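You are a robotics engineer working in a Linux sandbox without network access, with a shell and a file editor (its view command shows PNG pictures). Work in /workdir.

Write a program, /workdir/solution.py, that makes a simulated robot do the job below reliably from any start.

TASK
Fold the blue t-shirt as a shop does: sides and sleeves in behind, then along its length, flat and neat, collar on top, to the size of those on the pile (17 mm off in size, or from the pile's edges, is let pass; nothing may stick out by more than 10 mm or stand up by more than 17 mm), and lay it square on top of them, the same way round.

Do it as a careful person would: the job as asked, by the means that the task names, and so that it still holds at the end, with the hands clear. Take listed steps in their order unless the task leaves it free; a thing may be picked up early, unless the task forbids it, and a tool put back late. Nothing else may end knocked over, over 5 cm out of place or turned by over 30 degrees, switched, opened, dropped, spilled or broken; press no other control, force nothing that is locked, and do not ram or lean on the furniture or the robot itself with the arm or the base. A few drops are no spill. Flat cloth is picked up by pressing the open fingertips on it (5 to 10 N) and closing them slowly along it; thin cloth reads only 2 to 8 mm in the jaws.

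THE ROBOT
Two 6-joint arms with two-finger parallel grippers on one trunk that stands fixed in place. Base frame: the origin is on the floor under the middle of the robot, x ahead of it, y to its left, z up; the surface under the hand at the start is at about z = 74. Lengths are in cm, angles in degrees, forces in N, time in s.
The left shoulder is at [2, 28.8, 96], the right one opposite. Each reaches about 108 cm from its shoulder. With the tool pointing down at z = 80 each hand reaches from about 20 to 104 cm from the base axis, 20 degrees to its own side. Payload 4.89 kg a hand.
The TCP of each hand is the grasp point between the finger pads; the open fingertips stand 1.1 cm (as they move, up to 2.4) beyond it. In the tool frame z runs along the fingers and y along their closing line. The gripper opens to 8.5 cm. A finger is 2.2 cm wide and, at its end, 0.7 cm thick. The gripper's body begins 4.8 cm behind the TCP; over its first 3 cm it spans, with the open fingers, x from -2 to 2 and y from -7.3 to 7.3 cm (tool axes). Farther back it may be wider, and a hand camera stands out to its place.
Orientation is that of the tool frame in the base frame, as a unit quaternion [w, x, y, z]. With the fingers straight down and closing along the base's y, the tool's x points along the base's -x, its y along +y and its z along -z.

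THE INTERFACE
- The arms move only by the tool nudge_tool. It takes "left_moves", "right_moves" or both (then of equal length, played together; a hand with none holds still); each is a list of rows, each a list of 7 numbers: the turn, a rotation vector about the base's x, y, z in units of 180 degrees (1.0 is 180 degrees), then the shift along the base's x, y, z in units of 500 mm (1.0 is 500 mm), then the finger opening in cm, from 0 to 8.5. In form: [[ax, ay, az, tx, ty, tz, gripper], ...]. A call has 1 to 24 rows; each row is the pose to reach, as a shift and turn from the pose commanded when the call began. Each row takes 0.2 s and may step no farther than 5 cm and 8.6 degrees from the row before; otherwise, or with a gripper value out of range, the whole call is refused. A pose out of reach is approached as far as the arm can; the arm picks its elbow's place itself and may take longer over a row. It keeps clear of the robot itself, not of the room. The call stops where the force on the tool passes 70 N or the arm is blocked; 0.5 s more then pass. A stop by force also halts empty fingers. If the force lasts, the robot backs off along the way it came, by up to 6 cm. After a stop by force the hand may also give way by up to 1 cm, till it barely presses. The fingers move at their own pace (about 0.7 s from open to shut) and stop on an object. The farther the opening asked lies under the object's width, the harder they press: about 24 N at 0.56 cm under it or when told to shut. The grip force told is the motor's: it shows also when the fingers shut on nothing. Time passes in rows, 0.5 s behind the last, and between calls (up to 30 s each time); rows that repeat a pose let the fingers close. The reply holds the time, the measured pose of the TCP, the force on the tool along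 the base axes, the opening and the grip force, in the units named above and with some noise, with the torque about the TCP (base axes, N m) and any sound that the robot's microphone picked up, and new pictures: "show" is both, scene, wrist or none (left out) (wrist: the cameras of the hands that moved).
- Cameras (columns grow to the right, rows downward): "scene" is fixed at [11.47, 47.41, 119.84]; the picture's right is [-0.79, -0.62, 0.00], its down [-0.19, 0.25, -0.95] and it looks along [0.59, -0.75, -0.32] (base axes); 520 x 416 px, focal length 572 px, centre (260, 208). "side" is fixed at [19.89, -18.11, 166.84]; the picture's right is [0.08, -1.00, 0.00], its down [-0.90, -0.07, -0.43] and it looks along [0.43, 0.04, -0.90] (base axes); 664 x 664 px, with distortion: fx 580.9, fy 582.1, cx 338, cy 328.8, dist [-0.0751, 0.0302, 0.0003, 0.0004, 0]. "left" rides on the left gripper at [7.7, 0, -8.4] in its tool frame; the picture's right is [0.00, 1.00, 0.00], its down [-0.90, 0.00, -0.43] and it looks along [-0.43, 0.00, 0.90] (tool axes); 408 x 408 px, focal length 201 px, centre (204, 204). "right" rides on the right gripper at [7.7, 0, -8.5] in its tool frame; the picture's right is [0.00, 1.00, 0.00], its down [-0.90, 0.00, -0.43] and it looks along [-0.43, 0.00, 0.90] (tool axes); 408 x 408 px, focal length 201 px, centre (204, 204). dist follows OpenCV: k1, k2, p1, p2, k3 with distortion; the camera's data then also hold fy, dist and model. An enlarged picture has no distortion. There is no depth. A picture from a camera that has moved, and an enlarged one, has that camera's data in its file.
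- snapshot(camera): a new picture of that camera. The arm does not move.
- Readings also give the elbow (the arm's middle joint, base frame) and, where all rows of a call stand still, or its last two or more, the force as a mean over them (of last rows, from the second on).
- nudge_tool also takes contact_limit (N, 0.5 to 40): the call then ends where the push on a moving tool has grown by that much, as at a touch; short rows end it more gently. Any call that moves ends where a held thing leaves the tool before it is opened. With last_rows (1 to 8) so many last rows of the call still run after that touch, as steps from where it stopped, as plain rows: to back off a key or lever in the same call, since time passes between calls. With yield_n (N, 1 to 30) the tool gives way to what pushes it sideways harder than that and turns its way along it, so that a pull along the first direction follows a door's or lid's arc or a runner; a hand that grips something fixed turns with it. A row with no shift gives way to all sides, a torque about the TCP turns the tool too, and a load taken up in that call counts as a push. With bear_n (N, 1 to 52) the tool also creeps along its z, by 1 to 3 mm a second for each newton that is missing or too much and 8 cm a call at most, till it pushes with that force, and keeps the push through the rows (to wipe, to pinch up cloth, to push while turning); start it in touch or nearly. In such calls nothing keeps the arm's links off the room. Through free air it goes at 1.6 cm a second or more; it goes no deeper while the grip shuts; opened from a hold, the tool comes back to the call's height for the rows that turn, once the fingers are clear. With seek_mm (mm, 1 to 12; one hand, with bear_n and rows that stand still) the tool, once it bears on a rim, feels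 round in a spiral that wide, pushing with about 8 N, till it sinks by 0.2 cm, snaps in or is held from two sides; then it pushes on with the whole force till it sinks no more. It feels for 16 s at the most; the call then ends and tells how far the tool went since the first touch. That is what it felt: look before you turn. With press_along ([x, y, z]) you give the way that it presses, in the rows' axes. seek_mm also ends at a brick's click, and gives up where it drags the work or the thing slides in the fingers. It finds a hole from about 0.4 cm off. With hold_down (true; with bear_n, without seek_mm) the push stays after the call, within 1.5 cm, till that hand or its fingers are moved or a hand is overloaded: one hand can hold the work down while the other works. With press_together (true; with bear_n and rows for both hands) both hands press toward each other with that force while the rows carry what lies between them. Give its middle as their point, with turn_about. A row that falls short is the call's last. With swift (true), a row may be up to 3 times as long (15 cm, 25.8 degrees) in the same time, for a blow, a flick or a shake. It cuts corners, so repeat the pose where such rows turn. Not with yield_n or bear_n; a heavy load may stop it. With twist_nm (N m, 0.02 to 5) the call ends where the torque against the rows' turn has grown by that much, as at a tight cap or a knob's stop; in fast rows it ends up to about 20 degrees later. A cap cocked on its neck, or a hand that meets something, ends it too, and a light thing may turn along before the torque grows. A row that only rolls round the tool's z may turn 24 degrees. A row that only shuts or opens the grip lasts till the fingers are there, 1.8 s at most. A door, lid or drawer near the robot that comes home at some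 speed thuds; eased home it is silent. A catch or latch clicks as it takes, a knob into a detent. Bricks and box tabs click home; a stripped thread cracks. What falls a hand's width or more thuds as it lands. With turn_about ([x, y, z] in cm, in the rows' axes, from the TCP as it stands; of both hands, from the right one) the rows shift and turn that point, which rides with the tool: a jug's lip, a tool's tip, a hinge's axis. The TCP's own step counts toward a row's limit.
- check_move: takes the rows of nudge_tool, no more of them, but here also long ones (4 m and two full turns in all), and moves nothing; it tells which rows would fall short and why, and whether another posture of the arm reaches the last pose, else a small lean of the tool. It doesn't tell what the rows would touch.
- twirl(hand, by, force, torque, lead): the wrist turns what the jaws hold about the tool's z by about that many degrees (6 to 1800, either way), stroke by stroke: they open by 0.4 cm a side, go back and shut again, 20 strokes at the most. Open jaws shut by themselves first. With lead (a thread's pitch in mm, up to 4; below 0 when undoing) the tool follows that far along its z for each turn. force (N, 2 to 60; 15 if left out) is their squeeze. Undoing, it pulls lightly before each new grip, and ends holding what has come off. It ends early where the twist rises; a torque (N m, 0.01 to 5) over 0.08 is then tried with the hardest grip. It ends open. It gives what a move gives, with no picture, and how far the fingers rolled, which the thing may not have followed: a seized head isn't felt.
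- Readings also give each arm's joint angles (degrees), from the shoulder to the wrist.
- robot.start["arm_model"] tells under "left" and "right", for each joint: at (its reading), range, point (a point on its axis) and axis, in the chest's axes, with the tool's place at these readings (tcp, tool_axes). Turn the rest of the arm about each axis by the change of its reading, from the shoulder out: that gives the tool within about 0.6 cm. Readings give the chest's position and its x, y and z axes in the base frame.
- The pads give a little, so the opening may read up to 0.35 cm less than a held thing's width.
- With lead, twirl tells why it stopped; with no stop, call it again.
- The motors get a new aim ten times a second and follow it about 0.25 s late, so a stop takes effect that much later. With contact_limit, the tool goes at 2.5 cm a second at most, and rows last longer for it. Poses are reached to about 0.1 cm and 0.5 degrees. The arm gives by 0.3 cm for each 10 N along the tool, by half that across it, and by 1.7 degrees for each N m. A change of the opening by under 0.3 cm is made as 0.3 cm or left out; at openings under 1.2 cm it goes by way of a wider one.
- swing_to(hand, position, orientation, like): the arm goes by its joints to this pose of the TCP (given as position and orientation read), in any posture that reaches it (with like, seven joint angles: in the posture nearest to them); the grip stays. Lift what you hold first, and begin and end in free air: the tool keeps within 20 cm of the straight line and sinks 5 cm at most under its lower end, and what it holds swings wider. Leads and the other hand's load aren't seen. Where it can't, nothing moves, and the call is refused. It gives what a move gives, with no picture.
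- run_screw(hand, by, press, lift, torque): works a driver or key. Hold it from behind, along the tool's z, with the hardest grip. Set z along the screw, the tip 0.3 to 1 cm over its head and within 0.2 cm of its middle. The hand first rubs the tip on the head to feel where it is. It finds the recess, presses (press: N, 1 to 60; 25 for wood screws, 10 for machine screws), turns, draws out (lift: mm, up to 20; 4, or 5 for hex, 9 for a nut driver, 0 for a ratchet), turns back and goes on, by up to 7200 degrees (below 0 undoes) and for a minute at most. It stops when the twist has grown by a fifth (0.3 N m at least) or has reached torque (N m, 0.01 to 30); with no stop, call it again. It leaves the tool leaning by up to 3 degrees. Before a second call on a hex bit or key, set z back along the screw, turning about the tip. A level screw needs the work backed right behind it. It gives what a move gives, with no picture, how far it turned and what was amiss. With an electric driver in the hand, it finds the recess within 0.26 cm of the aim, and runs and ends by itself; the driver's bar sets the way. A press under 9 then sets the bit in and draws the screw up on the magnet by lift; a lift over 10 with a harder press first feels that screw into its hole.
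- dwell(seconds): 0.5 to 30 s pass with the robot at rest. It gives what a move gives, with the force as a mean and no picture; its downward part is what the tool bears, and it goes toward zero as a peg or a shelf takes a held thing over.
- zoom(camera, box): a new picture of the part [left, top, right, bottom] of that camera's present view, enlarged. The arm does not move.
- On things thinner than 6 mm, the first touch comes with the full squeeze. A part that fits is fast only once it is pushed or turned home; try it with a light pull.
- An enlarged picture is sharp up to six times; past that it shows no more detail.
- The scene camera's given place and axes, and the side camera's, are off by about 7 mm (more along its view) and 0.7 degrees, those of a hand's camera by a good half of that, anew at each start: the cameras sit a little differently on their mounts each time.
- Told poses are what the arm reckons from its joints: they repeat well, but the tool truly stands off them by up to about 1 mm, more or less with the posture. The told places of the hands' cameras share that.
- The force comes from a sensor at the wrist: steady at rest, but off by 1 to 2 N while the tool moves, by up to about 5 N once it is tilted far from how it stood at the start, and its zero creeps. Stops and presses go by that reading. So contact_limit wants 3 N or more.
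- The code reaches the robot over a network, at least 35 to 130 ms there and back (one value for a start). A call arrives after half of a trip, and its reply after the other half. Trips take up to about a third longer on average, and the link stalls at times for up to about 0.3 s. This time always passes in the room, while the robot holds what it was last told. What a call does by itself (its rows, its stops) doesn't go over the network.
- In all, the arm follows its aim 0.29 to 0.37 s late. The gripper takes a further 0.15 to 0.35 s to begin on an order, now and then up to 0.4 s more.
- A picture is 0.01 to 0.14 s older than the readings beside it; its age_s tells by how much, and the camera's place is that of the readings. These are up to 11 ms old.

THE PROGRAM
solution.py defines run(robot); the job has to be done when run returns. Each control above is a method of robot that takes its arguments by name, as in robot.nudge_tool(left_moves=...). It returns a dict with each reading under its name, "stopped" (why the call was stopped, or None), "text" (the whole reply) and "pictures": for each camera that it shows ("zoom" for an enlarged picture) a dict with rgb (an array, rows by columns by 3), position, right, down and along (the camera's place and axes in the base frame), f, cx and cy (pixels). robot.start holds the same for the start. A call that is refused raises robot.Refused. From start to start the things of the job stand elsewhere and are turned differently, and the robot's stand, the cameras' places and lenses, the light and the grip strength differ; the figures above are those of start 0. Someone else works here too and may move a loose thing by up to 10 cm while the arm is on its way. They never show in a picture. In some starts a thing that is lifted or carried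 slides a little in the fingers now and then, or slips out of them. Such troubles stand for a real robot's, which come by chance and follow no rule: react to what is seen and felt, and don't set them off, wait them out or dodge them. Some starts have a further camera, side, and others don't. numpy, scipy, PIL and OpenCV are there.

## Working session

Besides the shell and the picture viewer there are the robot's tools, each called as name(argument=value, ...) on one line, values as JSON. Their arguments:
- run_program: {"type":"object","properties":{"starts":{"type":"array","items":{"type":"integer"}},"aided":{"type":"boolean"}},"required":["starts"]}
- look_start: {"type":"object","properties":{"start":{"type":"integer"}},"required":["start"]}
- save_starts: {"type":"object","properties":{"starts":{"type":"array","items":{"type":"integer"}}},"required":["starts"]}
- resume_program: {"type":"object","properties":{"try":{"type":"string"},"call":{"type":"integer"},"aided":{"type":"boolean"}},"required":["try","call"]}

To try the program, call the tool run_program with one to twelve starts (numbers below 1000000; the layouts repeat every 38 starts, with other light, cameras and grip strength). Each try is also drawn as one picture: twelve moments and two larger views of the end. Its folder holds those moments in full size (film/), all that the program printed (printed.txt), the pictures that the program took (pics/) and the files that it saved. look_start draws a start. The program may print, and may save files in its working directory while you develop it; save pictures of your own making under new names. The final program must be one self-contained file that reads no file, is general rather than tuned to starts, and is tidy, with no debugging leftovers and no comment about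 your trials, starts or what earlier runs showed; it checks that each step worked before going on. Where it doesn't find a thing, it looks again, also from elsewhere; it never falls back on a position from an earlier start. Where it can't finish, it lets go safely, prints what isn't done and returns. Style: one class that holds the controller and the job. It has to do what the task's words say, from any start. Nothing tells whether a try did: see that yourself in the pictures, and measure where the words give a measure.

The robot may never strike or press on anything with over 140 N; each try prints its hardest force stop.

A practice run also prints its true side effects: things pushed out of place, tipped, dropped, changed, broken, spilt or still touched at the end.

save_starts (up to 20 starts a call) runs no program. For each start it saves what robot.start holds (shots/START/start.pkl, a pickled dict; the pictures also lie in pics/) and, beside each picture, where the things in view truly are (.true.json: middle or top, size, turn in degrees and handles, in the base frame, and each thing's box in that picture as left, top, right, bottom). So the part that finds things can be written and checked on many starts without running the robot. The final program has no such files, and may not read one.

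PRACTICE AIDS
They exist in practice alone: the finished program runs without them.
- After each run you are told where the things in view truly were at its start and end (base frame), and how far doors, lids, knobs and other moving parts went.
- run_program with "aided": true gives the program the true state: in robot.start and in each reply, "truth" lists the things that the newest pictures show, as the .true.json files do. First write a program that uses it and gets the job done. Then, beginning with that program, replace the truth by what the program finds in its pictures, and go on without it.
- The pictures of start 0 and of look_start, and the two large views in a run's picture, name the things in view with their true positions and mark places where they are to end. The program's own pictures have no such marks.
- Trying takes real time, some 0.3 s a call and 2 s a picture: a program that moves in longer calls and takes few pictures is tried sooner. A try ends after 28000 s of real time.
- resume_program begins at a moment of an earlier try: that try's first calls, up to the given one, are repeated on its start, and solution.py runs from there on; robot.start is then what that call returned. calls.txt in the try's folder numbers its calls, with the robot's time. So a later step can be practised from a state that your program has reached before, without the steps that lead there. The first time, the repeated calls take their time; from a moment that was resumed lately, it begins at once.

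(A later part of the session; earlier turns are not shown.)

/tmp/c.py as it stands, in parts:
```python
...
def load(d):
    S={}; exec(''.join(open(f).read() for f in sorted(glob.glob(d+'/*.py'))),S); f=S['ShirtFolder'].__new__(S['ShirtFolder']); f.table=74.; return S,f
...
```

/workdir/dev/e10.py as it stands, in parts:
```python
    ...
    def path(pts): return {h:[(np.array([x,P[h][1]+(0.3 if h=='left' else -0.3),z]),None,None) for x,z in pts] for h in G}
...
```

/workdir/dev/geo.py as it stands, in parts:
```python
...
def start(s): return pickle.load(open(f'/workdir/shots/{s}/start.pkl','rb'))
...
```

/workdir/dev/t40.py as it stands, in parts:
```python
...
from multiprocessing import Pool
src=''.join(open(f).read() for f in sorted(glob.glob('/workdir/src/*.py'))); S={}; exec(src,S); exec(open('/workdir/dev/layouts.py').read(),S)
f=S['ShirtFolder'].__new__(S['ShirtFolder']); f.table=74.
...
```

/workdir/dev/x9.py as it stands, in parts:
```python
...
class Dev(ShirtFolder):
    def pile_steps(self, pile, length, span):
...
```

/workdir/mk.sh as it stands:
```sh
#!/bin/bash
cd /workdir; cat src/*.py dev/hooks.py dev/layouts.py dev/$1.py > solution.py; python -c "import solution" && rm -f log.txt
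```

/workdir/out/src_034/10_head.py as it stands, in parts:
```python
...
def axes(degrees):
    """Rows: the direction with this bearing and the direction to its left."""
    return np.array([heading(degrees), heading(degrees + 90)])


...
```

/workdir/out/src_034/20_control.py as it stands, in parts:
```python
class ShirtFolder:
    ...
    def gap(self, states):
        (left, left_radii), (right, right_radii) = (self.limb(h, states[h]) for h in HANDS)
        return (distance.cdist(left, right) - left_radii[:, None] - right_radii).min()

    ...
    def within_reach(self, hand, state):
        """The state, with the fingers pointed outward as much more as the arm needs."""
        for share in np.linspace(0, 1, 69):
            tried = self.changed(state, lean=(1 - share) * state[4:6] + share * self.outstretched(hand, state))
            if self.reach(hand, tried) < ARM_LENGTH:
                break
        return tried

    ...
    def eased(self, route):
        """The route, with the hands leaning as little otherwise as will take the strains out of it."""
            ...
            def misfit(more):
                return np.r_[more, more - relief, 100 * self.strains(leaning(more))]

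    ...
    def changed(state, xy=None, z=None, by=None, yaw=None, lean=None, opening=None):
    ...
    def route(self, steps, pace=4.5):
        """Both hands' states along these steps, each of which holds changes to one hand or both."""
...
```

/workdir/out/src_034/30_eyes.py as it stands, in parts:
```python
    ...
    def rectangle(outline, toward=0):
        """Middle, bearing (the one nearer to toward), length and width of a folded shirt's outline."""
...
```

View /workdir/out/a.png

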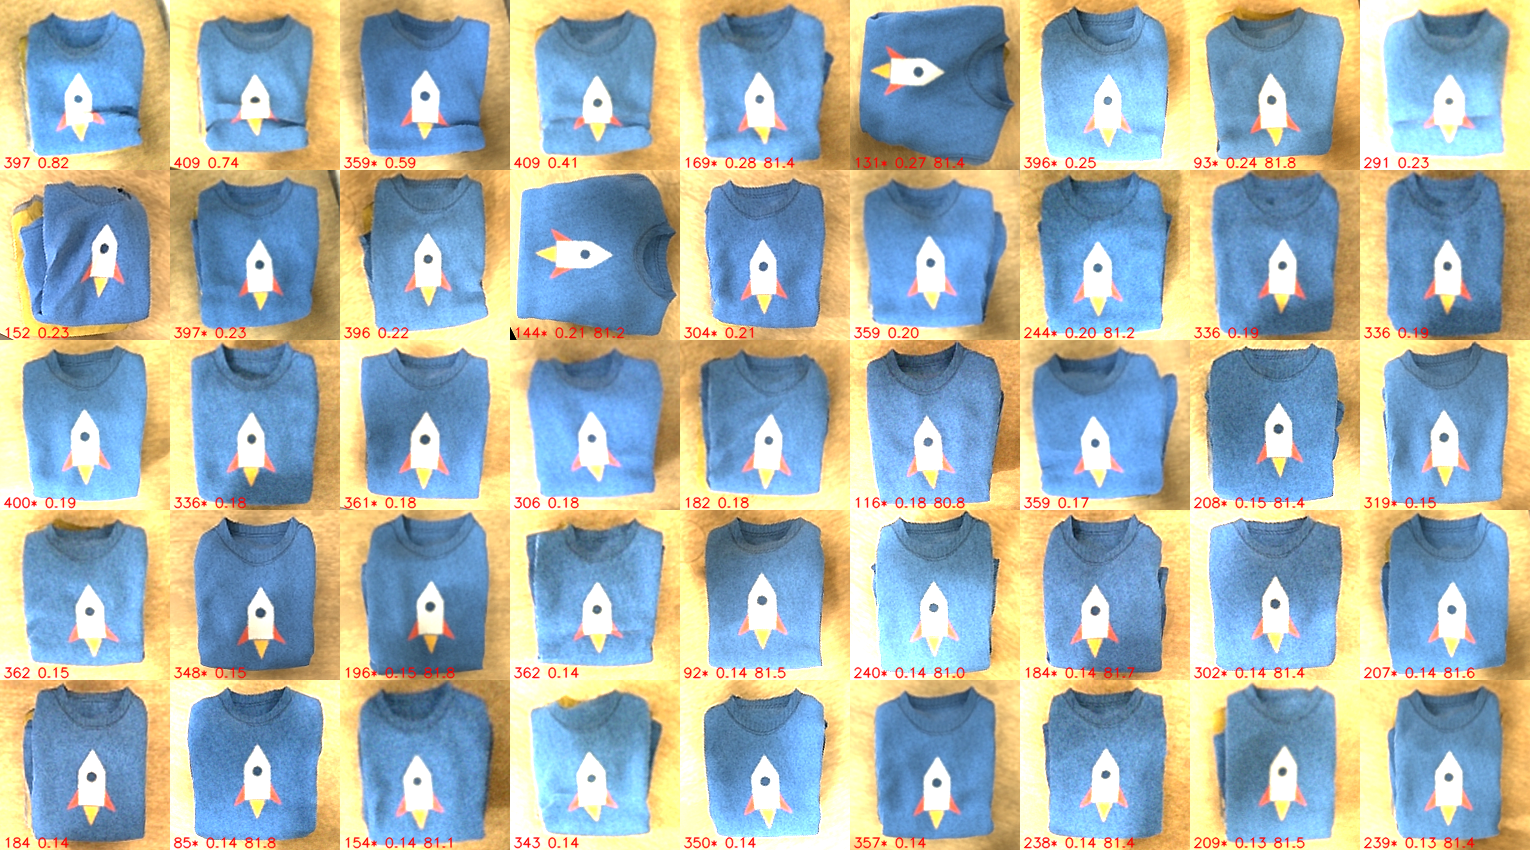

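```bash
cd /workdir && cat > dev/t42.py <<'EOF'
import sys,re,glob,os,pickle; sys.path[:0]=['/workdir','/workdir/dev']; os.chdir('/tmp')
import numpy as np, cv2
from geo import *
src=''.join(open(f).read() for f in sorted(glob.glob('/workdir/src/*.py'))); S={}; exec(src,S)
f=S['ShirtFolder'].__new__(S['ShirtFolder']); f.table=74.; axes=S['axes']
R=[r for r in pickle.load(open('/workdir/out/lays.pkl','rb')) if r['run']>='028']
for r in R:
    f.outline,f.pile=r['outline'],r['pile']; middle,way,*size=f.pile
    loc=(f.outline-middle)@axes(way).T; far,main=np.percentile([-loc,loc],(100,88),axis=1)-np.array(size)/2
    b=f.rectangle(f.outline,way); u,v=((f.outline-b[0])@axes(b[1]).T).T; lv=np.linspace(u.min()+1.5,u.max()-3,30); pk=[]
    for sg in(1,-1):
        e=np.array([(sg*v)[abs(u-l)<0.35].max() for l in lv]); pk.append(e.max()-np.median(e))
    l2=np.c_[u,v]; a,c=np.percentile([-l2,l2],(100,88),axis=1); old=(a-c)[:,1].max()
    a,c=np.percentile([-l2,l2],(100,85),axis=1); p85=(a-c)[:,1].max()
    print(r['run'],r['s'],'*' if r['last'] else ' ','misfit %5.2f'%f.misfit(),'far',np.round(far.T.ravel(),1),'sum',np.round(far.sum(0),1),'main',np.round(main.T.ravel(),1),np.round(main.sum(0),1),'peek %.2f old %.2f p85 %.2f'%(max(pk),old,p85))
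EOF
python dev/t42.py
```

```text
028 229 * misfit  0.11 far [ 0.4  0.4 -0.5  1. ] sum [0.8 0.5] main [ 0.2 -0.5 -1.  -0. ] [-0.3 -1. ] peek 0.90 old 0.91 p85 1.12
028 232 * misfit -0.08 far [-0.4  0.4 -0.1  0.3] sum [0.  0.2] main [-0.6 -0.7 -0.5 -0.4] [-1.3 -0.9] peek 0.69 old 0.72 p85 0.81
028 233 * misfit  0.16 far [0.1 0.1 0.1 0.9] sum [0.2 1.1] main [-0.2 -0.8 -0.4 -0. ] [-1.  -0.5] peek 0.94 old 0.96 p85 1.20
028 235 * misfit  0.07 far [ 0.2 -0.5  0.3 -0.7] sum [-0.3 -0.3] main [ 0.  -1.3 -0.6 -1.2] [-1.2 -1.8] peek 0.66 old 0.66 p85 0.75
028 238 * misfit -0.13 far [-0.4  0.2 -0.4  0.7] sum [-0.2  0.3] main [-0.6 -0.7 -0.8 -0.1] [-1.3 -0.9] peek 0.65 old 0.67 p85 0.87
028 239 * misfit  0.23 far [ 0.5  0.1 -1.1 -0. ] sum [ 0.6 -1.1] main [ 0.3 -0.9 -1.3 -0.6] [-0.7 -1.9] peek 0.55 old 0.55 p85 0.73
028 240 * misfit  0.16 far [0.  1.2 0.1 0.1] sum [1.2 0.2] main [-0.2  0.  -0.8 -0.5] [-0.2 -1.4] peek 1.00 old 0.96 p85 1.05
028 241 * misfit  0.43 far [0.3 0.3 0.6 0.7] sum [0.6 1.3] main [ 0.1 -0.7  0.3 -0.4] [-0.6 -0.1] peek 1.29 old 1.23 p85 1.62
028 243   misfit  0.17 far [-0.5  1.5  0.6 -0.5] sum [1.  0.1] main [-0.7  0.2  0.2 -1. ] [-0.5 -0.8] peek 0.17 old 0.22 p85 0.26
028 243 * misfit  0.15 far [-0.3  1.4  0.1  1.3] sum [1.1 1.4] main [-0.5  0.2 -0.3  0.4] [-0.3  0.1] peek 0.97 old 0.95 p85 1.32
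028 244 * misfit  0.28 far [ 0.1  0.9  0.5 -0.1] sum [0.9 0.4] main [-0.1 -0.3 -0.7 -0.7] [-0.4 -1.4] peek 1.14 old 1.08 p85 1.25
028 248 * misfit  0.70 far [0.4 1.  0.8 0. ] sum [1.4 0.9] main [-0.1 -0.3 -0.7 -0.2] [-0.4 -1. ] peek 1.62 old 1.50 p85 1.68
029 281 * misfit  0.20 far [0.4 0.9 0.  0.2] sum [1.3 0.2] main [ 0.1 -0.2 -0.4 -0.7] [-0.1 -1.1] peek 0.99 old 1.00 p85 1.10
029 287   misfit -0.33 far [ 0.7 -0.  -0.6  0.6] sum [0.7 0. ] main [ 0.6 -1.1 -0.9  0.1] [-0.5 -0.8] peek 0.45 old 0.47 p85 0.60
029 288 * misfit -0.16 far [ 0.   0.3  0.2 -0.2] sum [0.3 0.1] main [-0.4 -0.5 -0.  -0.7] [-0.9 -0.7] peek 0.62 old 0.64 p85 1.01
029 290   misfit  0.32 far [-1.2  0.3  0.1 -0.6] sum [-0.9 -0.5] main [-1.5 -0.6 -0.3 -0.9] [-2.  -1.3] peek 0.44 old 0.49 p85 0.56
029 291   misfit  0.23 far [-0.4 -0.4  0.  -0. ] sum [-0.8 -0. ] main [-0.6 -1.3 -0.6 -0.7] [-1.9 -1.3] peek 0.67 old 0.70 p85 0.79
029 291 * misfit -0.53 far [ 0.   0.4 -0.3 -0.2] sum [ 0.4 -0.5] main [-0.2 -0.3 -0.6 -0.5] [-0.5 -1. ] peek 0.23 old 0.27 p85 0.34
029 292 * misfit -0.27 far [ 0.4  0.3 -0.2  0.5] sum [0.7 0.3] main [ 0.2 -0.9 -0.7  0.2] [-0.7 -0.4] peek 0.48 old 0.53 p85 0.57
029 295 * misfit -0.50 far [ 0.3  0.2  0.  -0.6] sum [ 0.5 -0.5] main [-0.1 -0.7 -0.3 -0.7] [-0.8 -1. ] peek 0.27 old 0.30 p85 0.34
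029 297   misfit  0.43 far [-0.1 -0.3 -1.  -0.3] sum [-0.4 -1.2] main [-0.5 -1.1 -1.4 -0.8] [-1.6 -2.1] peek 0.39 old 0.44 p85 0.50
029 297 * misfit -0.10 far [-0.1  0.3  1.2 -0.4] sum [0.3 0.8] main [-0.4 -0.7  0.6 -0.7] [-1.1 -0.1] peek 0.64 old 0.64 p85 0.68
029 299 * misfit -0.17 far [ 0.  -0.2  0.4 -0. ] sum [-0.1  0.4] main [-0.1 -1.  -0.2 -0.5] [-1.2 -0.7] peek 0.62 old 0.63 p85 0.89
029 300 * misfit  0.01 far [ 0.3  0.3 -0.4  0.2] sum [ 0.5 -0.2] main [ 0.1 -0.7 -0.8 -0.6] [-0.6 -1.4] peek 0.82 old 0.81 p85 0.98
029 301 * misfit -0.42 far [-0.2  0.6 -0.4 -0.1] sum [ 0.4 -0.5] main [-0.4 -0.2 -0.7 -0.5] [-0.6 -1.2] peek 0.37 old 0.38 p85 0.50
029 302   misfit  0.38 far [-0.1  0.4  1.3  0.6] sum [0.4 1.9] main [-0.3 -0.4  0.6  0.1] [-0.7  0.7] peek 0.78 old 0.78 p85 0.98
029 302 * misfit -0.36 far [-0.2  0.1  0.8  0.2] sum [-0.1  1.1] main [-0.3 -0.4  0.3 -0.2] [-0.7  0.2] peek 0.55 old 0.44 p85 0.71
030 304 * misfit -0.29 far [-0.4  0.8 -0.1 -0.2] sum [ 0.4 -0.3] main [-0.9 -0.3 -0.6 -0.6] [-1.2 -1.2] peek 0.51 old 0.51 p85 0.65
030 306   misfit  1.04 far [-0.  -1.2  0.9  0.4] sum [-1.2  1.2] main [-0.4 -2.3 -0.1 -0.1] [-2.7 -0.1] peek 0.70 old 0.70 p85 0.91
030 306 * misfit -0.09 far [ 0.6 -0.3 -0.2  0.9] sum [0.3 0.7] main [ 0.4 -0.9 -0.7  0.2] [-0.4 -0.6] peek 0.66 old 0.71 p85 0.84
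030 310   misfit  0.42 far [ 0.8  0.8 -0.6  0.7] sum [1.6 0.2] main [ 0.6 -0.2 -0.9 -0.5] [ 0.4 -1.4] peek 1.29 old 1.22 p85 1.35
030 310   misfit  0.16 far [ 1.   0.6 -0.   0.4] sum [1.7 0.4] main [ 0.7 -0.4 -0.2 -0.1] [ 0.3 -0.4] peek 0.43 old 0.42 p85 0.53
030 310   misfit  0.18 far [ 0.3  1.4  1.1 -0.6] sum [1.7 0.5] main [ 0.   0.2  0.2 -1.1] [ 0.3 -0.9] peek 0.61 old 0.58 p85 0.75
030 310 * misfit  0.15 far [-0.3  1.4  0.3 -0.2] sum [1.2 0.1] main [-0.7  0.4 -0.1 -0.5] [-0.3 -0.6] peek 0.37 old 0.37 p85 0.47
030 313 * misfit -0.11 far [ 0.   0.   0.8 -0.1] sum [0.1 0.7] main [-0.3 -1.2  0.2 -0.4] [-1.4 -0.2] peek 0.66 old 0.69 p85 0.79
030 318 * misfit  0.18 far [-0.3  0.7  1.2 -0.3] sum [0.5 0.9] main [-0.5 -0.3  0.6 -0.9] [-0.8 -0.3] peek 1.01 old 0.98 p85 1.27
030 319 * misfit -0.29 far [0.3 0.8 0.1 0.1] sum [1.1 0.2] main [ 0.1 -0.6 -0.2 -0.4] [-0.4 -0.6] peek 0.47 old 0.51 p85 0.65
030 325   misfit -0.18 far [ 0.3  1.   1.1 -0.4] sum [1.2 0.7] main [-0.  -0.2  0.6 -0.8] [-0.3 -0.2] peek 0.49 old 0.49 p85 0.64
030 327   misfit -0.29 far [-0.4  0.2  0.  -0.1] sum [-0.2 -0.1] main [-0.6 -0.8 -0.4 -0.6] [-1.4 -1. ] peek 0.44 old 0.47 p85 0.61
030 331 * misfit -0.11 far [ 0.3  0.2  1.2 -0.1] sum [0.5 1.1] main [ 0.  -0.7  0.6 -0.5] [-0.7  0.1] peek 0.40 old 0.43 p85 0.60
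030 332   misfit -0.47 far [-0.3  0.4  0.8 -0.6] sum [0.1 0.2] main [-0.5 -0.2  0.1 -0.8] [-0.6 -0.7] peek 0.36 old 0.33 p85 0.54
030 334 * misfit -0.14 far [0.5 0.8 0.1 0.4] sum [1.2 0.4] main [ 0.2 -0.4 -0.8 -0.1] [-0.2 -0.9] peek 0.65 old 0.66 p85 0.89
030 336   misfit -0.04 far [ 0.3  1.2  0.9 -0.3] sum [1.5 0.6] main [ 0.   0.3  0.2 -0.8] [ 0.3 -0.6] peek 0.57 old 0.53 p85 0.73
030 336   misfit  0.17 far [ 0.5  1.2 -1.2  0.3] sum [ 1.7 -1. ] main [ 0.1  0.2 -1.4 -0. ] [ 0.3 -1.4] peek 0.37 old 0.36 p85 0.43
030 336 * misfit  0.01 far [0.6 0.9 0.1 0.6] sum [1.5 0.6] main [ 0.4 -0.4 -0.3  0.2] [ 0.  -0.2] peek 0.43 old 0.44 p85 0.61
032 343   misfit  0.81 far [-0.3 -0.5  0.   0.7] sum [-0.9  0.7] main [-0.5 -2.  -1.2  0.1] [-2.5 -1.1] peek 1.49 old 1.42 p85 1.54
032 343   misfit  1.19 far [-0.3 -0.3  1.4  1.3] sum [-0.6  2.7] main [-0.5 -1.3  0.7  0.5] [-1.8  1.2] peek 1.01 old 1.06 p85 1.11
032 343 * misfit -0.34 far [ 0.5 -0.2 -0.4  0.1] sum [ 0.3 -0.3] main [ 0.3 -0.8 -0.8 -0.1] [-0.5 -0.8] peek 0.45 old 0.46 p85 0.51
032 345 * misfit -0.33 far [ 0.5 -0.  -0.7  0.2] sum [ 0.4 -0.4] main [ 0.2 -1.  -1.  -0.2] [-0.8 -1.2] peek 0.48 old 0.47 p85 0.66
032 348 * misfit -0.35 far [ 0.1  0.2 -0.3  0.1] sum [ 0.3 -0.2] main [-0.2 -0.9 -0.5 -0.3] [-1.1 -0.9] peek 0.43 old 0.45 p85 0.57
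032 350 * misfit -0.08 far [ 0.3 -0.3 -0.2  0.1] sum [-0.1 -0.1] main [ 0.1 -1.6 -0.8 -0.2] [-1.5 -1. ] peek 0.64 old 0.60 p85 0.74
032 354 * misfit -0.31 far [ 0.5  0.6  0.4 -0.2] sum [1.2 0.2] main [ 0.1 -0.5  0.1 -0.5] [-0.3 -0.4] peek 0.52 old 0.49 p85 0.61
032 357 * misfit -0.59 far [ 0.1 -0.2  0.6 -0.5] sum [-0.  0.] main [-0.1 -1.   0.1 -0.7] [-1.1 -0.6] peek 0.17 old 0.21 p85 0.36
032 359   misfit  1.12 far [ 0.1 -1.3  2.2 -0.4] sum [-1.3  1.8] main [-0.2 -2.6  0.9 -0.7] [-2.8  0.3] peek 0.83 old 0.69 p85 0.96
032 359   misfit  0.37 far [ 0.7 -0.7  0.2  0.9] sum [-0.  1.] main [ 0.4 -2.1 -0.6  0.5] [-1.7 -0.2] peek 0.84 old 0.83 p85 0.98
032 359   misfit  1.47 far [-0.7  0.2  1.8  1.2] sum [-0.5  3. ] main [-1.  -1.2  0.5  0.7] [-2.3  1.2] peek 1.29 old 1.35 p85 1.72
032 359   misfit  1.22 far [-0.4 -0.5  2.2  0.6] sum [-0.9  2.7] main [-0.7 -1.5  0.7 -0.2] [-2.3  0.5] peek 1.59 old 1.53 p85 2.01
032 359 * misfit  0.98 far [-0.7 -0.3  1.4 -0.6] sum [-0.9  0.8] main [-0.9 -1.8  0.4 -1.1] [-2.7 -0.7] peek 0.70 old 0.68 p85 0.83
032 360 * misfit -0.29 far [ 0.4  0.2 -0.5 -0.1] sum [ 0.6 -0.5] main [ 0.1 -1.3 -0.9 -0.5] [-1.2 -1.4] peek 0.46 old 0.51 p85 0.54
032 361 * misfit -0.09 far [-0.  -0.3  0.4  0.2] sum [-0.3  0.6] main [-0.2 -1.4 -0.  -0.5] [-1.6 -0.5] peek 0.82 old 0.67 p85 0.92
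032 362   misfit  1.19 far [-0.  -1.4  0.5  0.8] sum [-1.5  1.4] main [-0.3 -2.6 -0.1  0. ] [-2.9 -0.1] peek 0.92 old 0.82 p85 1.07
032 362   misfit  1.25 far [ 0.5 -1.9 -0.9  0.5] sum [-1.4 -0.3] main [ 0.2 -3.  -1.2  0.2] [-2.8 -1.1] peek 0.50 old 0.47 p85 0.55
032 362 * misfit -0.13 far [ 0.1 -0.  -0.2  0.9] sum [0.1 0.7] main [-0.1 -1.3 -0.7  0.5] [-1.3 -0.2] peek 0.67 old 0.67 p85 0.97
032 374 * misfit -0.15 far [-0.1 -0.3 -0.3 -0.1] sum [-0.3 -0.4] main [-0.2 -1.3 -0.8 -0.3] [-1.5 -1.1] peek 0.30 old 0.35 p85 0.40
032 379 * misfit -0.10 far [-0.3  0.7  1.2 -0. ] sum [0.4 1.2] main [-0.5 -0.6  0.8 -0.5] [-1.1  0.3] peek 0.58 old 0.48 p85 0.74
034 381 * misfit -0.12 far [-0.1  0.9  1.2 -1. ] sum [0.8 0.1] main [-0.5 -0.1  0.4 -1.4] [-0.6 -1. ] peek 0.58 old 0.58 p85 0.72
034 384 * misfit -0.34 far [ 0.2  0.2  1.  -0.4] sum [0.4 0.5] main [-0.1 -0.5  0.5 -0.6] [-0.6 -0.1] peek 0.37 old 0.40 p85 0.56
034 386 * misfit -0.18 far [ 0.5  0.7  0.6 -0.6] sum [1.2 0. ] main [ 0.3 -0.3  0.1 -0.8] [-0.  -0.8] peek 0.59 old 0.62 p85 0.69
034 387   misfit  0.25 far [ 0.5 -0.4 -0.8 -0.7] sum [ 0.2 -1.5] main [ 0.2 -1.7 -1.1 -0.9] [-1.5 -2. ] peek 0.27 old 0.29 p85 0.32
034 387 * misfit -0.14 far [ 0.4  0.9  1.  -0.1] sum [1.4 1. ] main [ 0.2 -0.4  0.3 -0.6] [-0.2 -0.3] peek 0.63 old 0.58 p85 0.77
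034 391 * misfit -0.06 far [0.7 0.  0.9 0.2] sum [0.7 1.1] main [ 0.2 -0.8  0.1 -0.4] [-0.6 -0.3] peek 0.69 old 0.74 p85 0.99
034 396   misfit  0.60 far [ 0.1  0.9  0.7 -0.3] sum [1.  0.4] main [-0.2 -0.4  0.1 -0.7] [-0.6 -0.6] peek 1.53 old 1.40 p85 1.76
034 396 * misfit -0.45 far [ 0.2  0.8 -0.   0.4] sum [0.9 0.4] main [-0.1 -0.4 -0.3  0. ] [-0.5 -0.2] peek 0.30 old 0.35 p85 0.44
034 397   misfit  0.29 far [ 0.5 -0.8  1.1 -0.9] sum [-0.3  0.2] main [ 0.3 -1.6 -0.3 -1.2] [-1.4 -1.5] peek 1.10 old 1.09 p85 1.32
034 397   misfit  0.65 far [-0.9  0.   1.  -0.7] sum [-0.9  0.3] main [-1.2 -1.2  0.1 -1. ] [-2.3 -0.9] peek 0.43 old 0.51 p85 0.64
034 397 * misfit  0.18 far [-0.2  0.6  1.4 -0. ] sum [0.4 1.4] main [-0.5 -0.6  0.9 -0.4] [-1.1  0.5] peek 1.00 old 0.98 p85 1.19
034 400 * misfit -0.41 far [ 0.3  0.3 -0.2  0.2] sum [0.5 0. ] main [-0.  -0.8 -0.6 -0.1] [-0.9 -0.7] peek 0.41 old 0.39 p85 0.59
034 402 * misfit -0.29 far [ 0.   0.5 -0.8 -0. ] sum [ 0.5 -0.8] main [-0.1 -0.3 -1.  -0.4] [-0.4 -1.4] peek 0.30 old 0.32 p85 0.42
034 405 * misfit -0.17 far [0.3 0.5 0.7 0. ] sum [0.7 0.7] main [-0.1 -0.6  0.2 -0.6] [-0.7 -0.4] peek 0.60 old 0.63 p85 0.78
034 409   misfit  1.32 far [-0.7 -1.4 -0.3 -0.7] sum [-2.1 -1. ] main [-1.  -2.1 -1.2 -1.2] [-3.  -2.3] peek 0.67 old 0.64 p85 0.75
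034 409   misfit  0.80 far [-0.3 -1.1  0.5 -0.6] sum [-1.4 -0. ] main [-0.6 -1.8 -0.3 -0.7] [-2.5 -1.1] peek 0.56 old 0.60 p85 0.75
034 409 * misfit  0.15 far [ 0.7 -0.8  0.8 -0.4] sum [-0.1  0.3] main [ 0.4 -1.9  0.1 -0.8] [-1.4 -0.7] peek 0.40 old 0.43 p85 0.49
034 416 * misfit -0.39 far [-0.4  0.6  0.9 -0.4] sum [0.3 0.5] main [-0.6 -0.3  0.2 -0.7] [-0.8 -0.4] peek 0.48 old 0.41 p85 0.60
```

```bash
cd /workdir && cat v9.sh && cat dev/x9.py && cat > dev/t43.py <<'EOF'
# the eased leans along the lay, in the pile's frame
import sys,re,glob,os,pickle; sys.path[:0]=['/workdir','/workdir/dev']; os.chdir('/tmp')
import numpy as np
from geo import *
src=''.join(open(f).read() for f in sorted(glob.glob('/workdir/src/*.py'))); S={}; exec(src,S); exec(open('/workdir/dev/layouts.py').read(),S)
class R: pass
for s in map(int,sys.argv[1:]):
    r=R(); r.start=start(s%38); f=S['ShirtFolder'](r); L=S['LAY'][s%38]; f.pile=(np.array(L['pile']),L['yaw']+90,22.7,18.7); f.pile_top=78.2; f.right_wall=-80
    st=f.pile_steps(f.pile,21.8,14); f.state={h:f.changed(f.state[h],opening=0,**st[0][h]) for h in S['HANDS']}
    A=S['axes'](f.pile[1]); print(s,s%38,L['pile'],f.pile[1])
    for q in f.eased(f.route(st[4:],3))[3:]:
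        print('  ',' | '.join('%s u%5.1f z%4.1f lean %s'%(h[0],((q[h][:2]-f.pile[0])@A.T)[0],q[h][2]-78.2,np.round(f.within_reach(h,q[h])[4:6]@A.T).astype(int)) for h in S['HANDS']),'gap %.1f'%f.gap(q))
EOF
python dev/t43.py 397 409 386 374 416
```

```text
#!/bin/bash
cd /workdir; ./mk.sh x9 2>/dev/null; python - "$1" <<'P'
import sys; s=open('solution.py').read().replace('@V@',sys.argv[1]); open('solution.py','w').write(s)
P
python -c "import solution"


import json
V=json.loads(r'''@V@''')
class Dev(ShirtFolder):
    def pile_steps(self, pile, length, span):
        middle, way, _, _ = pile
        end, h, yaws = 2.15 - length / 2, length - 1.5, self.side_by_side(way)
        path = eval(V.get('path',"[(h + 2, h + 3, 20)] * 4 + [(h + 2, h + 1, 20), (h - 1, h - 2.5, 20), (13, 11.5, 20), (6, 4.3, 5), (0, 1.2, 5)]"),{'h':h})
        steps = []
        for ahead, height, lean in path:
            centre = middle + self.aim + (end + ahead) * heading(way)
            room = self.pair(centre, way + 90, span)["right"][0] - self.shoulder["right"][0] - ROOM
            lean = np.clip(2 * room, -28, lean)
            places = self.pair(centre + 0.02 * max(0, -lean) * heading(way), way + 90, span)
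            z = self.pile_top + height + 0.03 * max(0, -lean)
            steps.append({k: dict(xy=places[k], z=z, yaw=yaws[k], lean=lean * heading(way)) for k in HANDS})
        return steps
    def end_grips(s,box,margin,depth): return super().end_grips(box,V.get('margin',margin),V.get('depth',depth))
    def shot(s):
        P=s.robot.start_scene; c=to_pixels(P,np.array([[*s.pile[0],86.]]))[0]; r=V.get('r',105)
        c=np.clip(c,r,(520-r,416-r)); s.robot.zoom(camera='scene',box=[int(c[0]-r),int(c[1]-r),int(c[0]+r),int(c[1]+r)])
    def carry(s,steps,pace=4.5,**o):
        if not V.get('film'): return super().carry(steps,pace,**o)
        for part in ([steps] if len(steps)>7 else [[x] for x in steps]):
            r=super().carry(part,pace,**o); s.shot()
        return r
@guarded
def run(robot):
    f=Dev.__new__(Dev); f.robot=Spy(robot); f.reading=robot.start; f.table=74.
    f.shoulder={h:np.array([6,42*OUTWARD[h],96.]) for h in HANDS}
    f.state={h:f.measured(h,robot.start[h+"_grip_width"]) for h in HANDS}
    L=LAY[V['start']%38]; f.front,f.back,f.left_end=33+L['off'][0],95+L['off'][0],24+L['off'][1]; f.right_wall=-75+L['off'][1]
    f.lookouts=np.array([(33.,f.right_wall+21),(f.back-20,25)]); f.aim=np.zeros(2)
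    f.pile=np.array(L['pile']),L['yaw']+90,22.9,18.9; f.pile_top=78.2; f.shirt=np.array([f.front+16,L['off'][1]]); f.camera_error=np.zeros(3)
    if V.get('film'): f.robot.start_scene=f.robot.snapshot(camera='scene')['pictures']['scene']
    def see(tag):
        box=f.see_on_pile(); t=true_shirt(f.robot.last); A=axes(f.pile[1]); local=(f.outline-f.pile[0])@A.T
        c=(np.array(t['own_corners'][:2]+[t['neck']])[:,:2]-f.pile[0])@A.T
        print(tag,t['top_z'],np.round(box[2:],1),'turn %.1f'%(box[1]-f.pile[1]),np.round((np.array([-local.min(0),local.max(0)])-(11.45,9.45)).T.ravel(),1),'hem,neck',np.round(c,1).tolist()); return box
    f.lay_on_pile(); box=see('laid')
    if V.get('film'): f.shot()
    f.pat(box); see('pat')
397 17 [45.5, -46.1] -14.0
   l u  8.5 z15.7 lean [20 -6] | r u  8.4 z15.7 lean [14  0] gap 6.7
   l u  6.4 z13.6 lean [15 -5] | r u  6.3 z13.6 lean [10  0] gap 6.4
   l u  4.2 z11.5 lean [10 -5] | r u  4.2 z11.5 lean [6 0] gap 6.2
   l u  2.5 z 9.8 lean [ 6 -4] | r u  2.5 z 9.8 lean [2 0] gap 6.0
   l u  0.8 z 8.0 lean [ 2 -4] | r u  0.8 z 8.0 lean [-1  0] gap 5.8
   l u -0.9 z 6.3 lean [-2 -3] | r u -0.9 z 6.3 lean [-4  0] gap 5.7
   l u -2.6 z 4.5 lean [-5 -3] | r u -2.6 z 4.5 lean [-8  0] gap 5.6
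   l u -4.5 z 3.6 lean [-9 -2] | r u -4.5 z 3.6 lean [-12   0] gap 5.5
   l u -6.4 z 2.7 lean [-13  -2] | r u -6.4 z 2.7 lean [-15   0] gap 5.5
   l u -8.4 z 1.8 lean [-18  -2] | r u -8.4 z 1.8 lean [-19   0] gap 5.4
409 29 [45.6, -44.4] 15.0
   l u  8.4 z15.7 lean [17 -2] | r u  8.4 z15.7 lean [19  1] gap 3.2
   l u  6.4 z13.6 lean [14 -2] | r u  6.4 z13.6 lean [16  1] gap 3.2
   l u  4.2 z11.5 lean [11 -2] | r u  4.2 z11.5 lean [14  1] gap 3.2
   l u  2.5 z 9.7 lean [ 8 -2] | r u  2.5 z 9.7 lean [11  1] gap 3.2
   l u  0.8 z 7.9 lean [ 4 -2] | r u  0.8 z 7.9 lean [8 1] gap 3.2
   l u -1.0 z 6.1 lean [ 1 -2] | r u -1.0 z 6.1 lean [4 1] gap 3.2
   l u -2.7 z 4.3 lean [-3 -2] | r u -2.7 z 4.3 lean [1 1] gap 3.2
   l u -4.7 z 3.4 lean [-6 -2] | r u -4.7 z 3.4 lean [-3  1] gap 3.2
   l u -6.6 z 2.5 lean [-10  -2] | r u -6.6 z 2.5 lean [-7  1] gap 3.2
   l u -8.5 z 1.6 lean [-14  -2] | r u -8.5 z 1.6 lean [-11   1] gap 3.2
386 6 [39.2, -47.7] -4.0
   l u  8.5 z15.7 lean [ 9 -8] | r u  8.5 z15.7 lean [4 0] gap 5.3
   l u  6.4 z13.7 lean [ 4 -7] | r u  6.4 z13.7 lean [0 0] gap 5.0
   l u  4.3 z11.6 lean [-1 -6] | r u  4.3 z11.6 lean [-4  0] gap 4.8
   l u  2.7 z 9.9 lean [-4 -5] | r u  2.7 z 9.9 lean [-8  0] gap 4.8
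   l u  1.0 z 8.2 lean [-8 -5] | r u  1.0 z 8.2 lean [-11   0] gap 4.7
   l u -0.7 z 6.5 lean [-12  -4] | r u -0.7 z 6.5 lean [-15   0] gap 4.6
   l u -2.4 z 4.8 lean [-16  -4] | r u -2.4 z 4.8 lean [-18   0] gap 4.5
   l u -4.3 z 3.9 lean [-20  -2] | r u -4.3 z 3.9 lean [-21   0] gap 4.4
   l u -6.3 z 3.0 lean [-23  -3] | r u -6.3 z 3.0 lean [-25   0] gap 4.2
   l u -8.2 z 2.0 lean [-27  -2] | r u -8.2 z 2.0 lean [-28   0] gap 4.1
374 32 [46.4, -48.9] 1.0
   l u  8.4 z15.7 lean [22 -9] | r u  8.4 z15.7 lean [17  0] gap 5.1
   l u  6.4 z13.6 lean [18 -8] | r u  6.3 z13.6 lean [14  0] gap 4.6
   l u  4.3 z11.5 lean [15 -6] | r u  4.2 z11.5 lean [12  0] gap 4.1
   l u  2.5 z 9.7 lean [11 -6] | r u  2.5 z 9.7 lean [8 0] gap 3.9
   l u  0.8 z 7.9 lean [ 7 -5] | r u  0.8 z 7.9 lean [5 0] gap 3.7
   l u -1.0 z 6.2 lean [ 3 -4] | r u -1.0 z 6.2 lean [1 0] gap 3.5
   l u -2.7 z 4.4 lean [-1 -4] | r u -2.7 z 4.4 lean [-2  0] gap 3.4
   l u -4.6 z 3.5 lean [-5 -4] | r u -4.6 z 3.5 lean [-6  0] gap 3.4
   l u -6.5 z 2.5 lean [-9 -3] | r u -6.5 z 2.5 lean [-10   0] gap 3.4
   l u -8.5 z 1.6 lean [-13  -3] | r u -8.5 z 1.6 lean [-14   0] gap 3.4
416 36 [52.8, -42.7] 22.0
   l u  8.5 z15.7 lean [20 -2] | r u  8.5 z15.7 lean [21  1] gap 3.2
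   l u  6.4 z13.6 lean [19 -2] | r u  6.3 z13.6 lean [21  1] gap 3.2
   l u  4.3 z11.5 lean [18 -2] | r u  4.2 z11.5 lean [22  1] gap 3.2
   l u  2.5 z 9.7 lean [14 -2] | r u  2.5 z 9.7 lean [18  1] gap 3.2
   l u  0.8 z 7.9 lean [10 -2] | r u  0.7 z 7.9 lean [14  1] gap 3.2
   l u -1.0 z 6.1 lean [ 6 -2] | r u -1.0 z 6.1 lean [11  1] gap 3.2
   l u -2.8 z 4.3 lean [ 3 -2] | r u -2.8 z 4.3 lean [7 1] gap 3.2
   l u -4.8 z 3.3 lean [ 2 -2] | r u -4.8 z 3.3 lean [7 2] gap 3.2
   l u -6.7 z 2.2 lean [ 1 -3] | r u -6.8 z 2.2 lean [7 2] gap 3.2
   l u -8.8 z 1.2 lean [ 0 -3] | r u -8.8 z 1.2 lean [8 2] gap 3.2
```

```bash
cd /workdir && for d in runs/029_* runs/028_*; do echo "== $d: $(grep -h ' '${d##*start}' ' out/t38.txt | awk '{printf "%s %s d=%s w=%s; ", $3,$4,$23,$21}')"; grep -A3 "pinch<lay_on_pile" $d/log.txt | grep -v "^--" | grep -E "pinch<lay|follow<glide" | awk '{print}' | grep -E "w0\.[0-9]|w1\.[0-9]" | sed -E 's/\[[0-9., -]+\] F/F/g' | cut -c1-120; done 2>&1 | head -150
```

```text
== runs/029_start281: x37 y-33 d=1.9 w=19.2; 
[99] nudg pinch<lay_on_pile t=232 |l F8 w0.56 g34 |r F7 w0.68 g34
[100] nudg follow<glide t=238 |l F1 w0.52 g34 |r F2 w0.64 g34
[101] nudg follow<glide t=242 |l F2 w0.48 g34 |r F1 w0.6 g34
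== runs/029_start287: x58 y-72 d=1.5 w=18.6; 
[107] nudg pinch<lay_on_pile t=259 |l F7 w0.64 g32 |r F7 w0.73 g32
[108] nudg follow<glide t=264 |l F5 w0.55 g33 |r F2 w0.73 g33
[109] nudg follow<glide t=269 |l F4 w0.55 g33 |r F3 w0.68 g32
== runs/029_start288: x51 y-36 d=1.1 w=18.8; 
[97] nudg pinch<lay_on_pile t=230 |l F7 w0.56 g37 |r F6 w0.6 g37
[98] nudg follow<glide t=234 |l F1 w0.56 g37 |r F0 w0.56 g37
[99] nudg follow<glide t=237 |l F1 w0.52 g36 |r F1 w0.56 g36
[100] nudg follow<glide t=241 |l F3 w0.52 g37 |r F3 w0.56 g37
== runs/029_start290: x62 y-31 d=0.3 w=18.3; 
[141] nudg pinch<lay_on_pile t=349 |l F7 w0.84 g17 |r F7 w0.76 g12
[142] nudg follow<glide t=353 |l F1 w0.71 g14 |r F1 w0.64 g10
[143] nudg follow<glide t=357 |l F1 w0.69 g13 |r F2 w0.64 g10
[144] nudg follow<glide t=360 |l F3 w0.64 g12 |r F2 w0.64 g10
== runs/029_start291: x47 y-33 d=-0.0 w=18.8; x47 y-33 d=0.9 w=18.3; 
[99] nudg pinch<lay_on_pile t=242 |l F6 w0.55 g36 |r F8 w0.68 g35
[100] nudg follow<glide t=245 |l F1 w0.55 g35 |r F1 w0.65 g35
[101] nudg follow<glide t=248 |l F3 w0.53 g36 |r F2 w0.65 g36
[102] nudg follow<glide t=252 |l F5 w0.53 g35 |r F8 w0.65 g36
[218] nudg pinch<lay_on_pile t=540 |l F7 w0.65 g36 |r F6 w0.65 g36
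[219] nudg follow<glide t=544 |l F1 w0.6 g36 |r F0 w0.65 g35
[220] nudg follow<glide t=548 |l F2 w0.6 g36 |r F2 w0.6 g36
[221] nudg follow<glide t=552 |l F3 w0.6 g35 |r F4 w0.6 g36
== runs/029_start292: x68 y-39 d=0.7 w=18.3; 
[97] nudg pinch<lay_on_pile t=232 |l F6 w0.68 g31 |r F8 w0.68 g30
[98] nudg follow<glide t=235 |l F2 w0.68 g30 |r F1 w0.65 g31
[99] nudg follow<glide t=239 |l F7 w0.65 g31 |r F4 w0.59 g31
[100] nudg follow<glide t=244 |l F5 w0.65 g31 |r F6 w0.65 g31
== runs/029_start295: x46 y-44 d=1.4 w=18.3; 
[98] nudg pinch<lay_on_pile t=246 |l F7 w0.64 g42 |r F8 w0.64 g26
[99] nudg follow<glide t=250 |l F0 w0.64 g42 |r F1 w0.52 g42
[100] nudg follow<glide t=254 |l F1 w0.64 g42 |r F3 w0.52 g41
[101] nudg follow<glide t=258 |l F3 w0.61 g41 |r F2 w0.52 g42
== runs/029_start297: x65 y-38 d=0.4 w=17.5; x65 y-38 d=0.7 w=19.5; 
[108] nudg pinch<lay_on_pile t=281 |l F7 w0.64 g37 |r F7 w0.64 g37
[109] nudg follow<glide t=286 |l F1 w0.64 g37 |r F2 w0.64 g37
[110] nudg follow<glide t=289 |l F2 w0.6 g37 |r F2 w0.6 g37
[111] nudg follow<glide t=294 |l F3 w0.6 g37 |r F2 w0.64 g37
[202] nudg pinch<lay_on_pile t=530 |l F6 w0.6 g37 |r F6 w0.64 g37
[203] nudg follow<glide t=534 |l F1 w0.6 g37 |r F2 w0.6 g37
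[204] nudg follow<glide t=538 |l F2 w0.56 g37 |r F3 w0.6 g37
[205] nudg follow<glide t=542 |l F3 w0.56 g36 |r F4 w0.6 g37
== runs/029_start299: x52 y-31 d=1.1 w=19.1; 
[96] nudg pinch<lay_on_pile t=217 |l F6 w0.56 g34 |r F8 w0.6 g34
[97] nudg follow<glide t=220 |l F1 w0.56 g33 |r F1 w0.52 g34
[98] nudg follow<glide t=224 |l F2 w0.52 g33 |r F2 w0.52 g34
[99] nudg follow<glide t=227 |l F4 w0.52 g34 |r F5 w0.52 g34
== runs/029_start300: x62 y-28 d=1.4 w=18.3; 
[98] nudg pinch<lay_on_pile t=220 |l F8 w0.65 g45 |r F6 w0.59 g45
[99] nudg follow<glide t=223 |l F1 w0.59 g44 |r F2 w0.59 g45
[100] nudg follow<glide t=226 |l F3 w0.59 g45 |r F2 w0.59 g45
[101] nudg follow<glide t=230 |l F4 w0.59 g45 |r F4 w0.59 g45
== runs/029_start301: x56 y-36 d=1.0 w=17.9; 
[142] nudg pinch<lay_on_pile t=350 |l F6 w0.61 g37 |r F7 w0.67 g37
[143] nudg follow<glide t=353 |l F1 w0.52 g37 |r F1 w0.61 g37
[144] nudg follow<glide t=356 |l F1 w0.52 g37 |r F1 w0.61 g37
[145] nudg follow<glide t=360 |l F2 w0.49 g37 |r F2 w0.61 g37
== runs/029_start302: x53 y-43 d=1.0 w=20.6; x53 y-43 d=1.1 w=20.1; 
[97] nudg pinch<lay_on_pile t=228 |l F7 w0.55 g39 |r F7 w0.55 g38
[98] nudg follow<glide t=234 |l F3 w0.48 g39 |r F2 w0.55 g39
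[99] nudg follow<glide t=237 |l F5 w0.44 g39 |r F6 w0.59 g39
[222] nudg pinch<lay_on_pile t=557 |l F7 w0.55 g39 |r F7 w0.63 g39
[223] nudg follow<glide t=560 |l F0 w0.52 g39 |r F1 w0.63 g39
[224] nudg follow<glide t=563 |l F2 w0.52 g39 |r F2 w0.63 g39
[225] nudg follow<glide t=567 |l F4 w0.52 g39 |r F6 w0.63 g39
== runs/028_start229: x45 y-35 d=1.2 w=19.0; 
[76] nudg pinch<lay_on_pile t=184 |l F7 w0.61 g41 |r F7 w0.65 g41
[77] nudg follow<glide t=187 |l F2 w0.54 g41 |r F0 w0.65 g41
[78] nudg follow<glide t=190 |l F2 w0.51 g41 |r F1 w0.61 g41
[79] nudg follow<glide t=194 |l F3 w0.48 g41 |r F3 w0.61 g41
== runs/028_start232: x68 y-34 d=1.2 w=18.9; 
[97] nudg pinch<lay_on_pile t=240 |l F7 w0.6 g27 |r F7 w0.68 g27
[98] nudg follow<glide t=243 |l F1 w0.6 g26 |r F1 w0.64 g27
[99] nudg follow<glide t=247 |l F3 w0.56 g26 |r F2 w0.64 g27
[100] nudg follow<glide t=251 |l F3 w0.6 g27 |r F4 w0.64 g27
== runs/028_start233: x56 y-29 d=1.1 w=19.5; 
[85] nudg pinch<lay_on_pile t=188 |l F7 w0.65 g37 |r F7 w0.68 g37
[86] nudg follow<glide t=191 |l F1 w0.65 g37 |r F1 w0.65 g37
[87] nudg follow<glide t=194 |l F0 w0.61 g37 |r F2 w0.65 g37
[88] nudg follow<glide t=197 |l F3 w0.61 g37 |r F3 w0.65 g37
== runs/028_start235: x59 y-26 d=0.9 w=17.7; 
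[75] nudg pinch<lay_on_pile t=171 |l F6 w0.71 g21 |r F6 w0.76 g22
[76] nudg follow<glide t=176 |l F2 w0.69 g22 |r F1 w0.76 g21
[77] nudg follow<glide t=180 |l F3 w0.69 g22 |r F1 w0.71 g22
[78] nudg follow<glide t=183 |l F6 w0.71 g22 |r F5 w0.81 g22
== runs/028_start238: x69 y-35 d=1.1 w=18.5; 
[97] nudg pinch<lay_on_pile t=220 |l F7 w0.85 g12 |r F7 w0.81 g16
[98] nudg follow<glide t=224 |l F1 w0.75 g10 |r F1 w0.72 g14
[99] nudg follow<glide t=227 |l F2 w0.72 g10 |r F2 w0.72 g13
[100] nudg follow<glide t=231 |l F5 w0.75 g10 |r F2 w0.72 g14
== runs/028_start239: x49 y-46 d=1.8 w=17.2; 
[97] nudg pinch<lay_on_pile t=240 |l F7 w0.59 g43 |r F8 w0.65 g44
[98] nudg follow<glide t=244 |l F1 w0.59 g43 |r F1 w0.65 g43
[99] nudg follow<glide t=247 |l F2 w0.57 g43 |r F4 w0.65 g43
[100] nudg follow<glide t=251 |l F4 w0.57 g43 |r F4 w0.59 g42
== runs/028_start240: x52 y-37 d=1.9 w=18.9; 
[99] nudg pinch<lay_on_pile t=239 |l F7 w0.65 g34 |r F7 w0.6 g35
[100] nudg follow<glide t=242 |l F0 w0.6 g35 |r F1 w0.55 g36
[101] nudg follow<glide t=245 |l F2 w0.6 g34 |r F1 w0.55 g35
[102] nudg follow<glide t=249 |l F7 w0.6 g36 |r F3 w0.55 g35
== runs/028_start241: x68 y-43 d=1.3 w=20.0; 
[97] nudg pinch<lay_on_pile t=236 |l F6 w0.64 g33 |r F7 w0.68 g33
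[98] nudg follow<glide t=240 |l F0 w0.64 g33 |r F1 w0.64 g33
[99] nudg follow<glide t=243 |l F3 w0.6 g33 |r F4 w0.64 g33
[100] nudg follow<glide t=248 |l F5 w0.6 g32 |r F5 w0.64 g33
== runs/028_start243: x37 y-33 d=1.9 w=18.0; x37 y-33 d=2.1 w=19.7; 
[97] nudg pinch<lay_on_pile t=218 |l F6 w0.61 g40 |r F8 w0.58 g40
[98] nudg follow<glide t=223 |l F2 w0.58 g40 |r F2 w0.58 g40
[99] nudg follow<glide t=226 |l F3 w0.51 g40 |r F2 w0.58 g39
[230] nudg pinch<lay_on_pile t=555 |l F7 w0.51 g40 |r F7 w0.61 g40
[231] nudg follow<glide t=561 |l F3 w0.48 g40 |r F2 w0.58 g39
[232] nudg follow<glide t=564 |l F2 w0.45 g40 |r F2 w0.58 g40
== runs/028_start244: x54 y-41 d=1.8 w=19.8; 
[96] nudg pinch<lay_on_pile t=221 |l F7 w0.51 g39 |r F6 w0.65 g39
[97] nudg follow<glide t=225 |l F1 w0.47 g39 |r F1 w0.61 g39
[98] nudg follow<glide t=228 |l F2 w0.47 g39 |r F2 w0.61 g39
[99] nudg follow<glide t=232 |l F1 w0.44 g38 |r F2 w0.61 g39
== runs/028_start248: x47 y-38 d=1.9 w=19.6; 
[97] nudg pinch<lay_on_pile t=233 |l F7 w0.65 g30 |r F7 w0.65 g31
[98] nudg follow<glide t=236 |l F1 w0.61 g31 |r F1 w0.61 g31
[99] nudg follow<glide t=239 |l F2 w0.54 g31 |r F3 w0.61 g30
[100] nudg follow<glide t=243 |l F3 w0.51 g30 |r F3 w0.54 g31
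== runs/028_start249: 
```

```bash
cd /workdir && sed -n 60,95p runs/034_start409/calls.txt | tr '\n' ';'; echo; ls runs/034_start409/pics | grep png | head -30 | tr '\n' ' '; echo; sed -n 80,115p runs/034_start397/calls.txt | tr '\n' ';'; echo; ls runs/034_start397/pics | grep png | head -32 | tr '\n' ' '; cat mk.sh; cat dev/callof.py; SMALL=2 C=9 python dev/seq3.py 034 170 409:30:900 397:30:900
```

```text
60 137.2 s snapshot;61 141.1 s nudge_tool;62 142.3 s nudge_tool;63 148.8 s nudge_tool;64 153.7 s nudge_tool;65 155.2 s nudge_tool;66 157.4 s nudge_tool;67 160.7 s nudge_tool;68 160.7 s snapshot;69 163.8 s nudge_tool;70 163.8 s snapshot;71 167.6 s nudge_tool;72 167.7 s snapshot;73 171.8 s nudge_tool;74 173.7 s nudge_tool;75 176.9 s nudge_tool;76 181.2 s nudge_tool;77 184.4 s nudge_tool;78 188.0 s nudge_tool;79 189.8 s nudge_tool;80 192.3 s nudge_tool;81 196.1 s nudge_tool;82 196.1 s snapshot;83 198.3 s nudge_tool;84 198.4 s snapshot;85 200.7 s nudge_tool;86 201.7 s nudge_tool;87 208.2 s nudge_tool;88 211.0 s nudge_tool;89 215.4 s nudge_tool;90 219.9 s nudge_tool;91 221.3 s nudge_tool;92 222.8 s nudge_tool;93 225.4 s nudge_tool;94 225.5 s snapshot;95 228.5 s nudge_tool;
000_left.png 000_right.png 000_scene.png 000_side.png 003_right.png 006_right.png 008_right.png 015_right.png 018_right.png 020_right.png 023_right.png 025_right.png 028_right.png 043_right.png 059_right.png 070_right.png 080_right.png 090_right.png 093_right.png 095_right.png 108_right.png 110_right.png 122_right.png 135_right.png 137_right.png 150_right.png 163_right.png 175_right.png 187_right.png 200_right.png 
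80 186.7 s nudge_tool;81 188.1 s nudge_tool;82 190.7 s nudge_tool;83 195.0 s nudge_tool;84 195.1 s snapshot;85 198.6 s nudge_tool;86 199.7 s nudge_tool;87 202.1 s nudge_tool;88 205.2 s nudge_tool;89 206.6 s nudge_tool;90 210.0 s nudge_tool;91 215.2 s nudge_tool;92 215.2 s snapshot;93 219.4 s nudge_tool;94 220.6 s nudge_tool;95 227.0 s nudge_tool;96 231.3 s nudge_tool;97 233.5 s nudge_tool;98 235.8 s nudge_tool;99 239.2 s nudge_tool;100 239.3 s snapshot;101 243.1 s nudge_tool;102 243.1 s snapshot;103 246.1 s nudge_tool;104 246.1 s snapshot;105 250.9 s nudge_tool;106 252.8 s nudge_tool;107 256.0 s nudge_tool;108 260.5 s nudge_tool;109 264.2 s nudge_tool;110 268.7 s nudge_tool;111 271.0 s nudge_tool;112 273.0 s nudge_tool;113 276.5 s nudge_tool;114 276.5 s snapshot;115 282.3 s nudge_tool;
000_left.png 000_right.png 000_scene.png 000_side.png 003_right.png 006_right.png 008_right.png 015_right.png 018_right.png 020_right.png 023_right.png 025_right.png 028_right.png 030_right.png 033_right.png 035_right.png 038_right.png 040_right.png 056_right.png 070_right.png 085_right.png 098_right.png 108_right.png 118_right.png 128_right.png 130_right.png 132_right.png 144_right.png 151_right.png 153_right.png 165_right.png 177_right.png #!/bin/bash
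cd /workdir; cat src/*.py dev/hooks.py dev/layouts.py dev/$1.py > solution.py; python -c "import solution" && rm -f log.txt
import sys,glob,os
run,s=sys.argv[1:3]; d=f'/workdir/runs/{run}_start{s}'
snaps=[l.split()[0] for l in open(d+'/calls.txt') if 'snapshot' in l]
pics=[os.path.basename(p)[:3] for p in sorted(glob.glob(d+'/pics/*.png')) if not os.path.basename(p).startswith('000')]
print(' '.join(f'{p}@{c}' for p,c in zip(pics,snaps) if int(sys.argv[3])<=int(p)<=int(sys.argv[4])))
```

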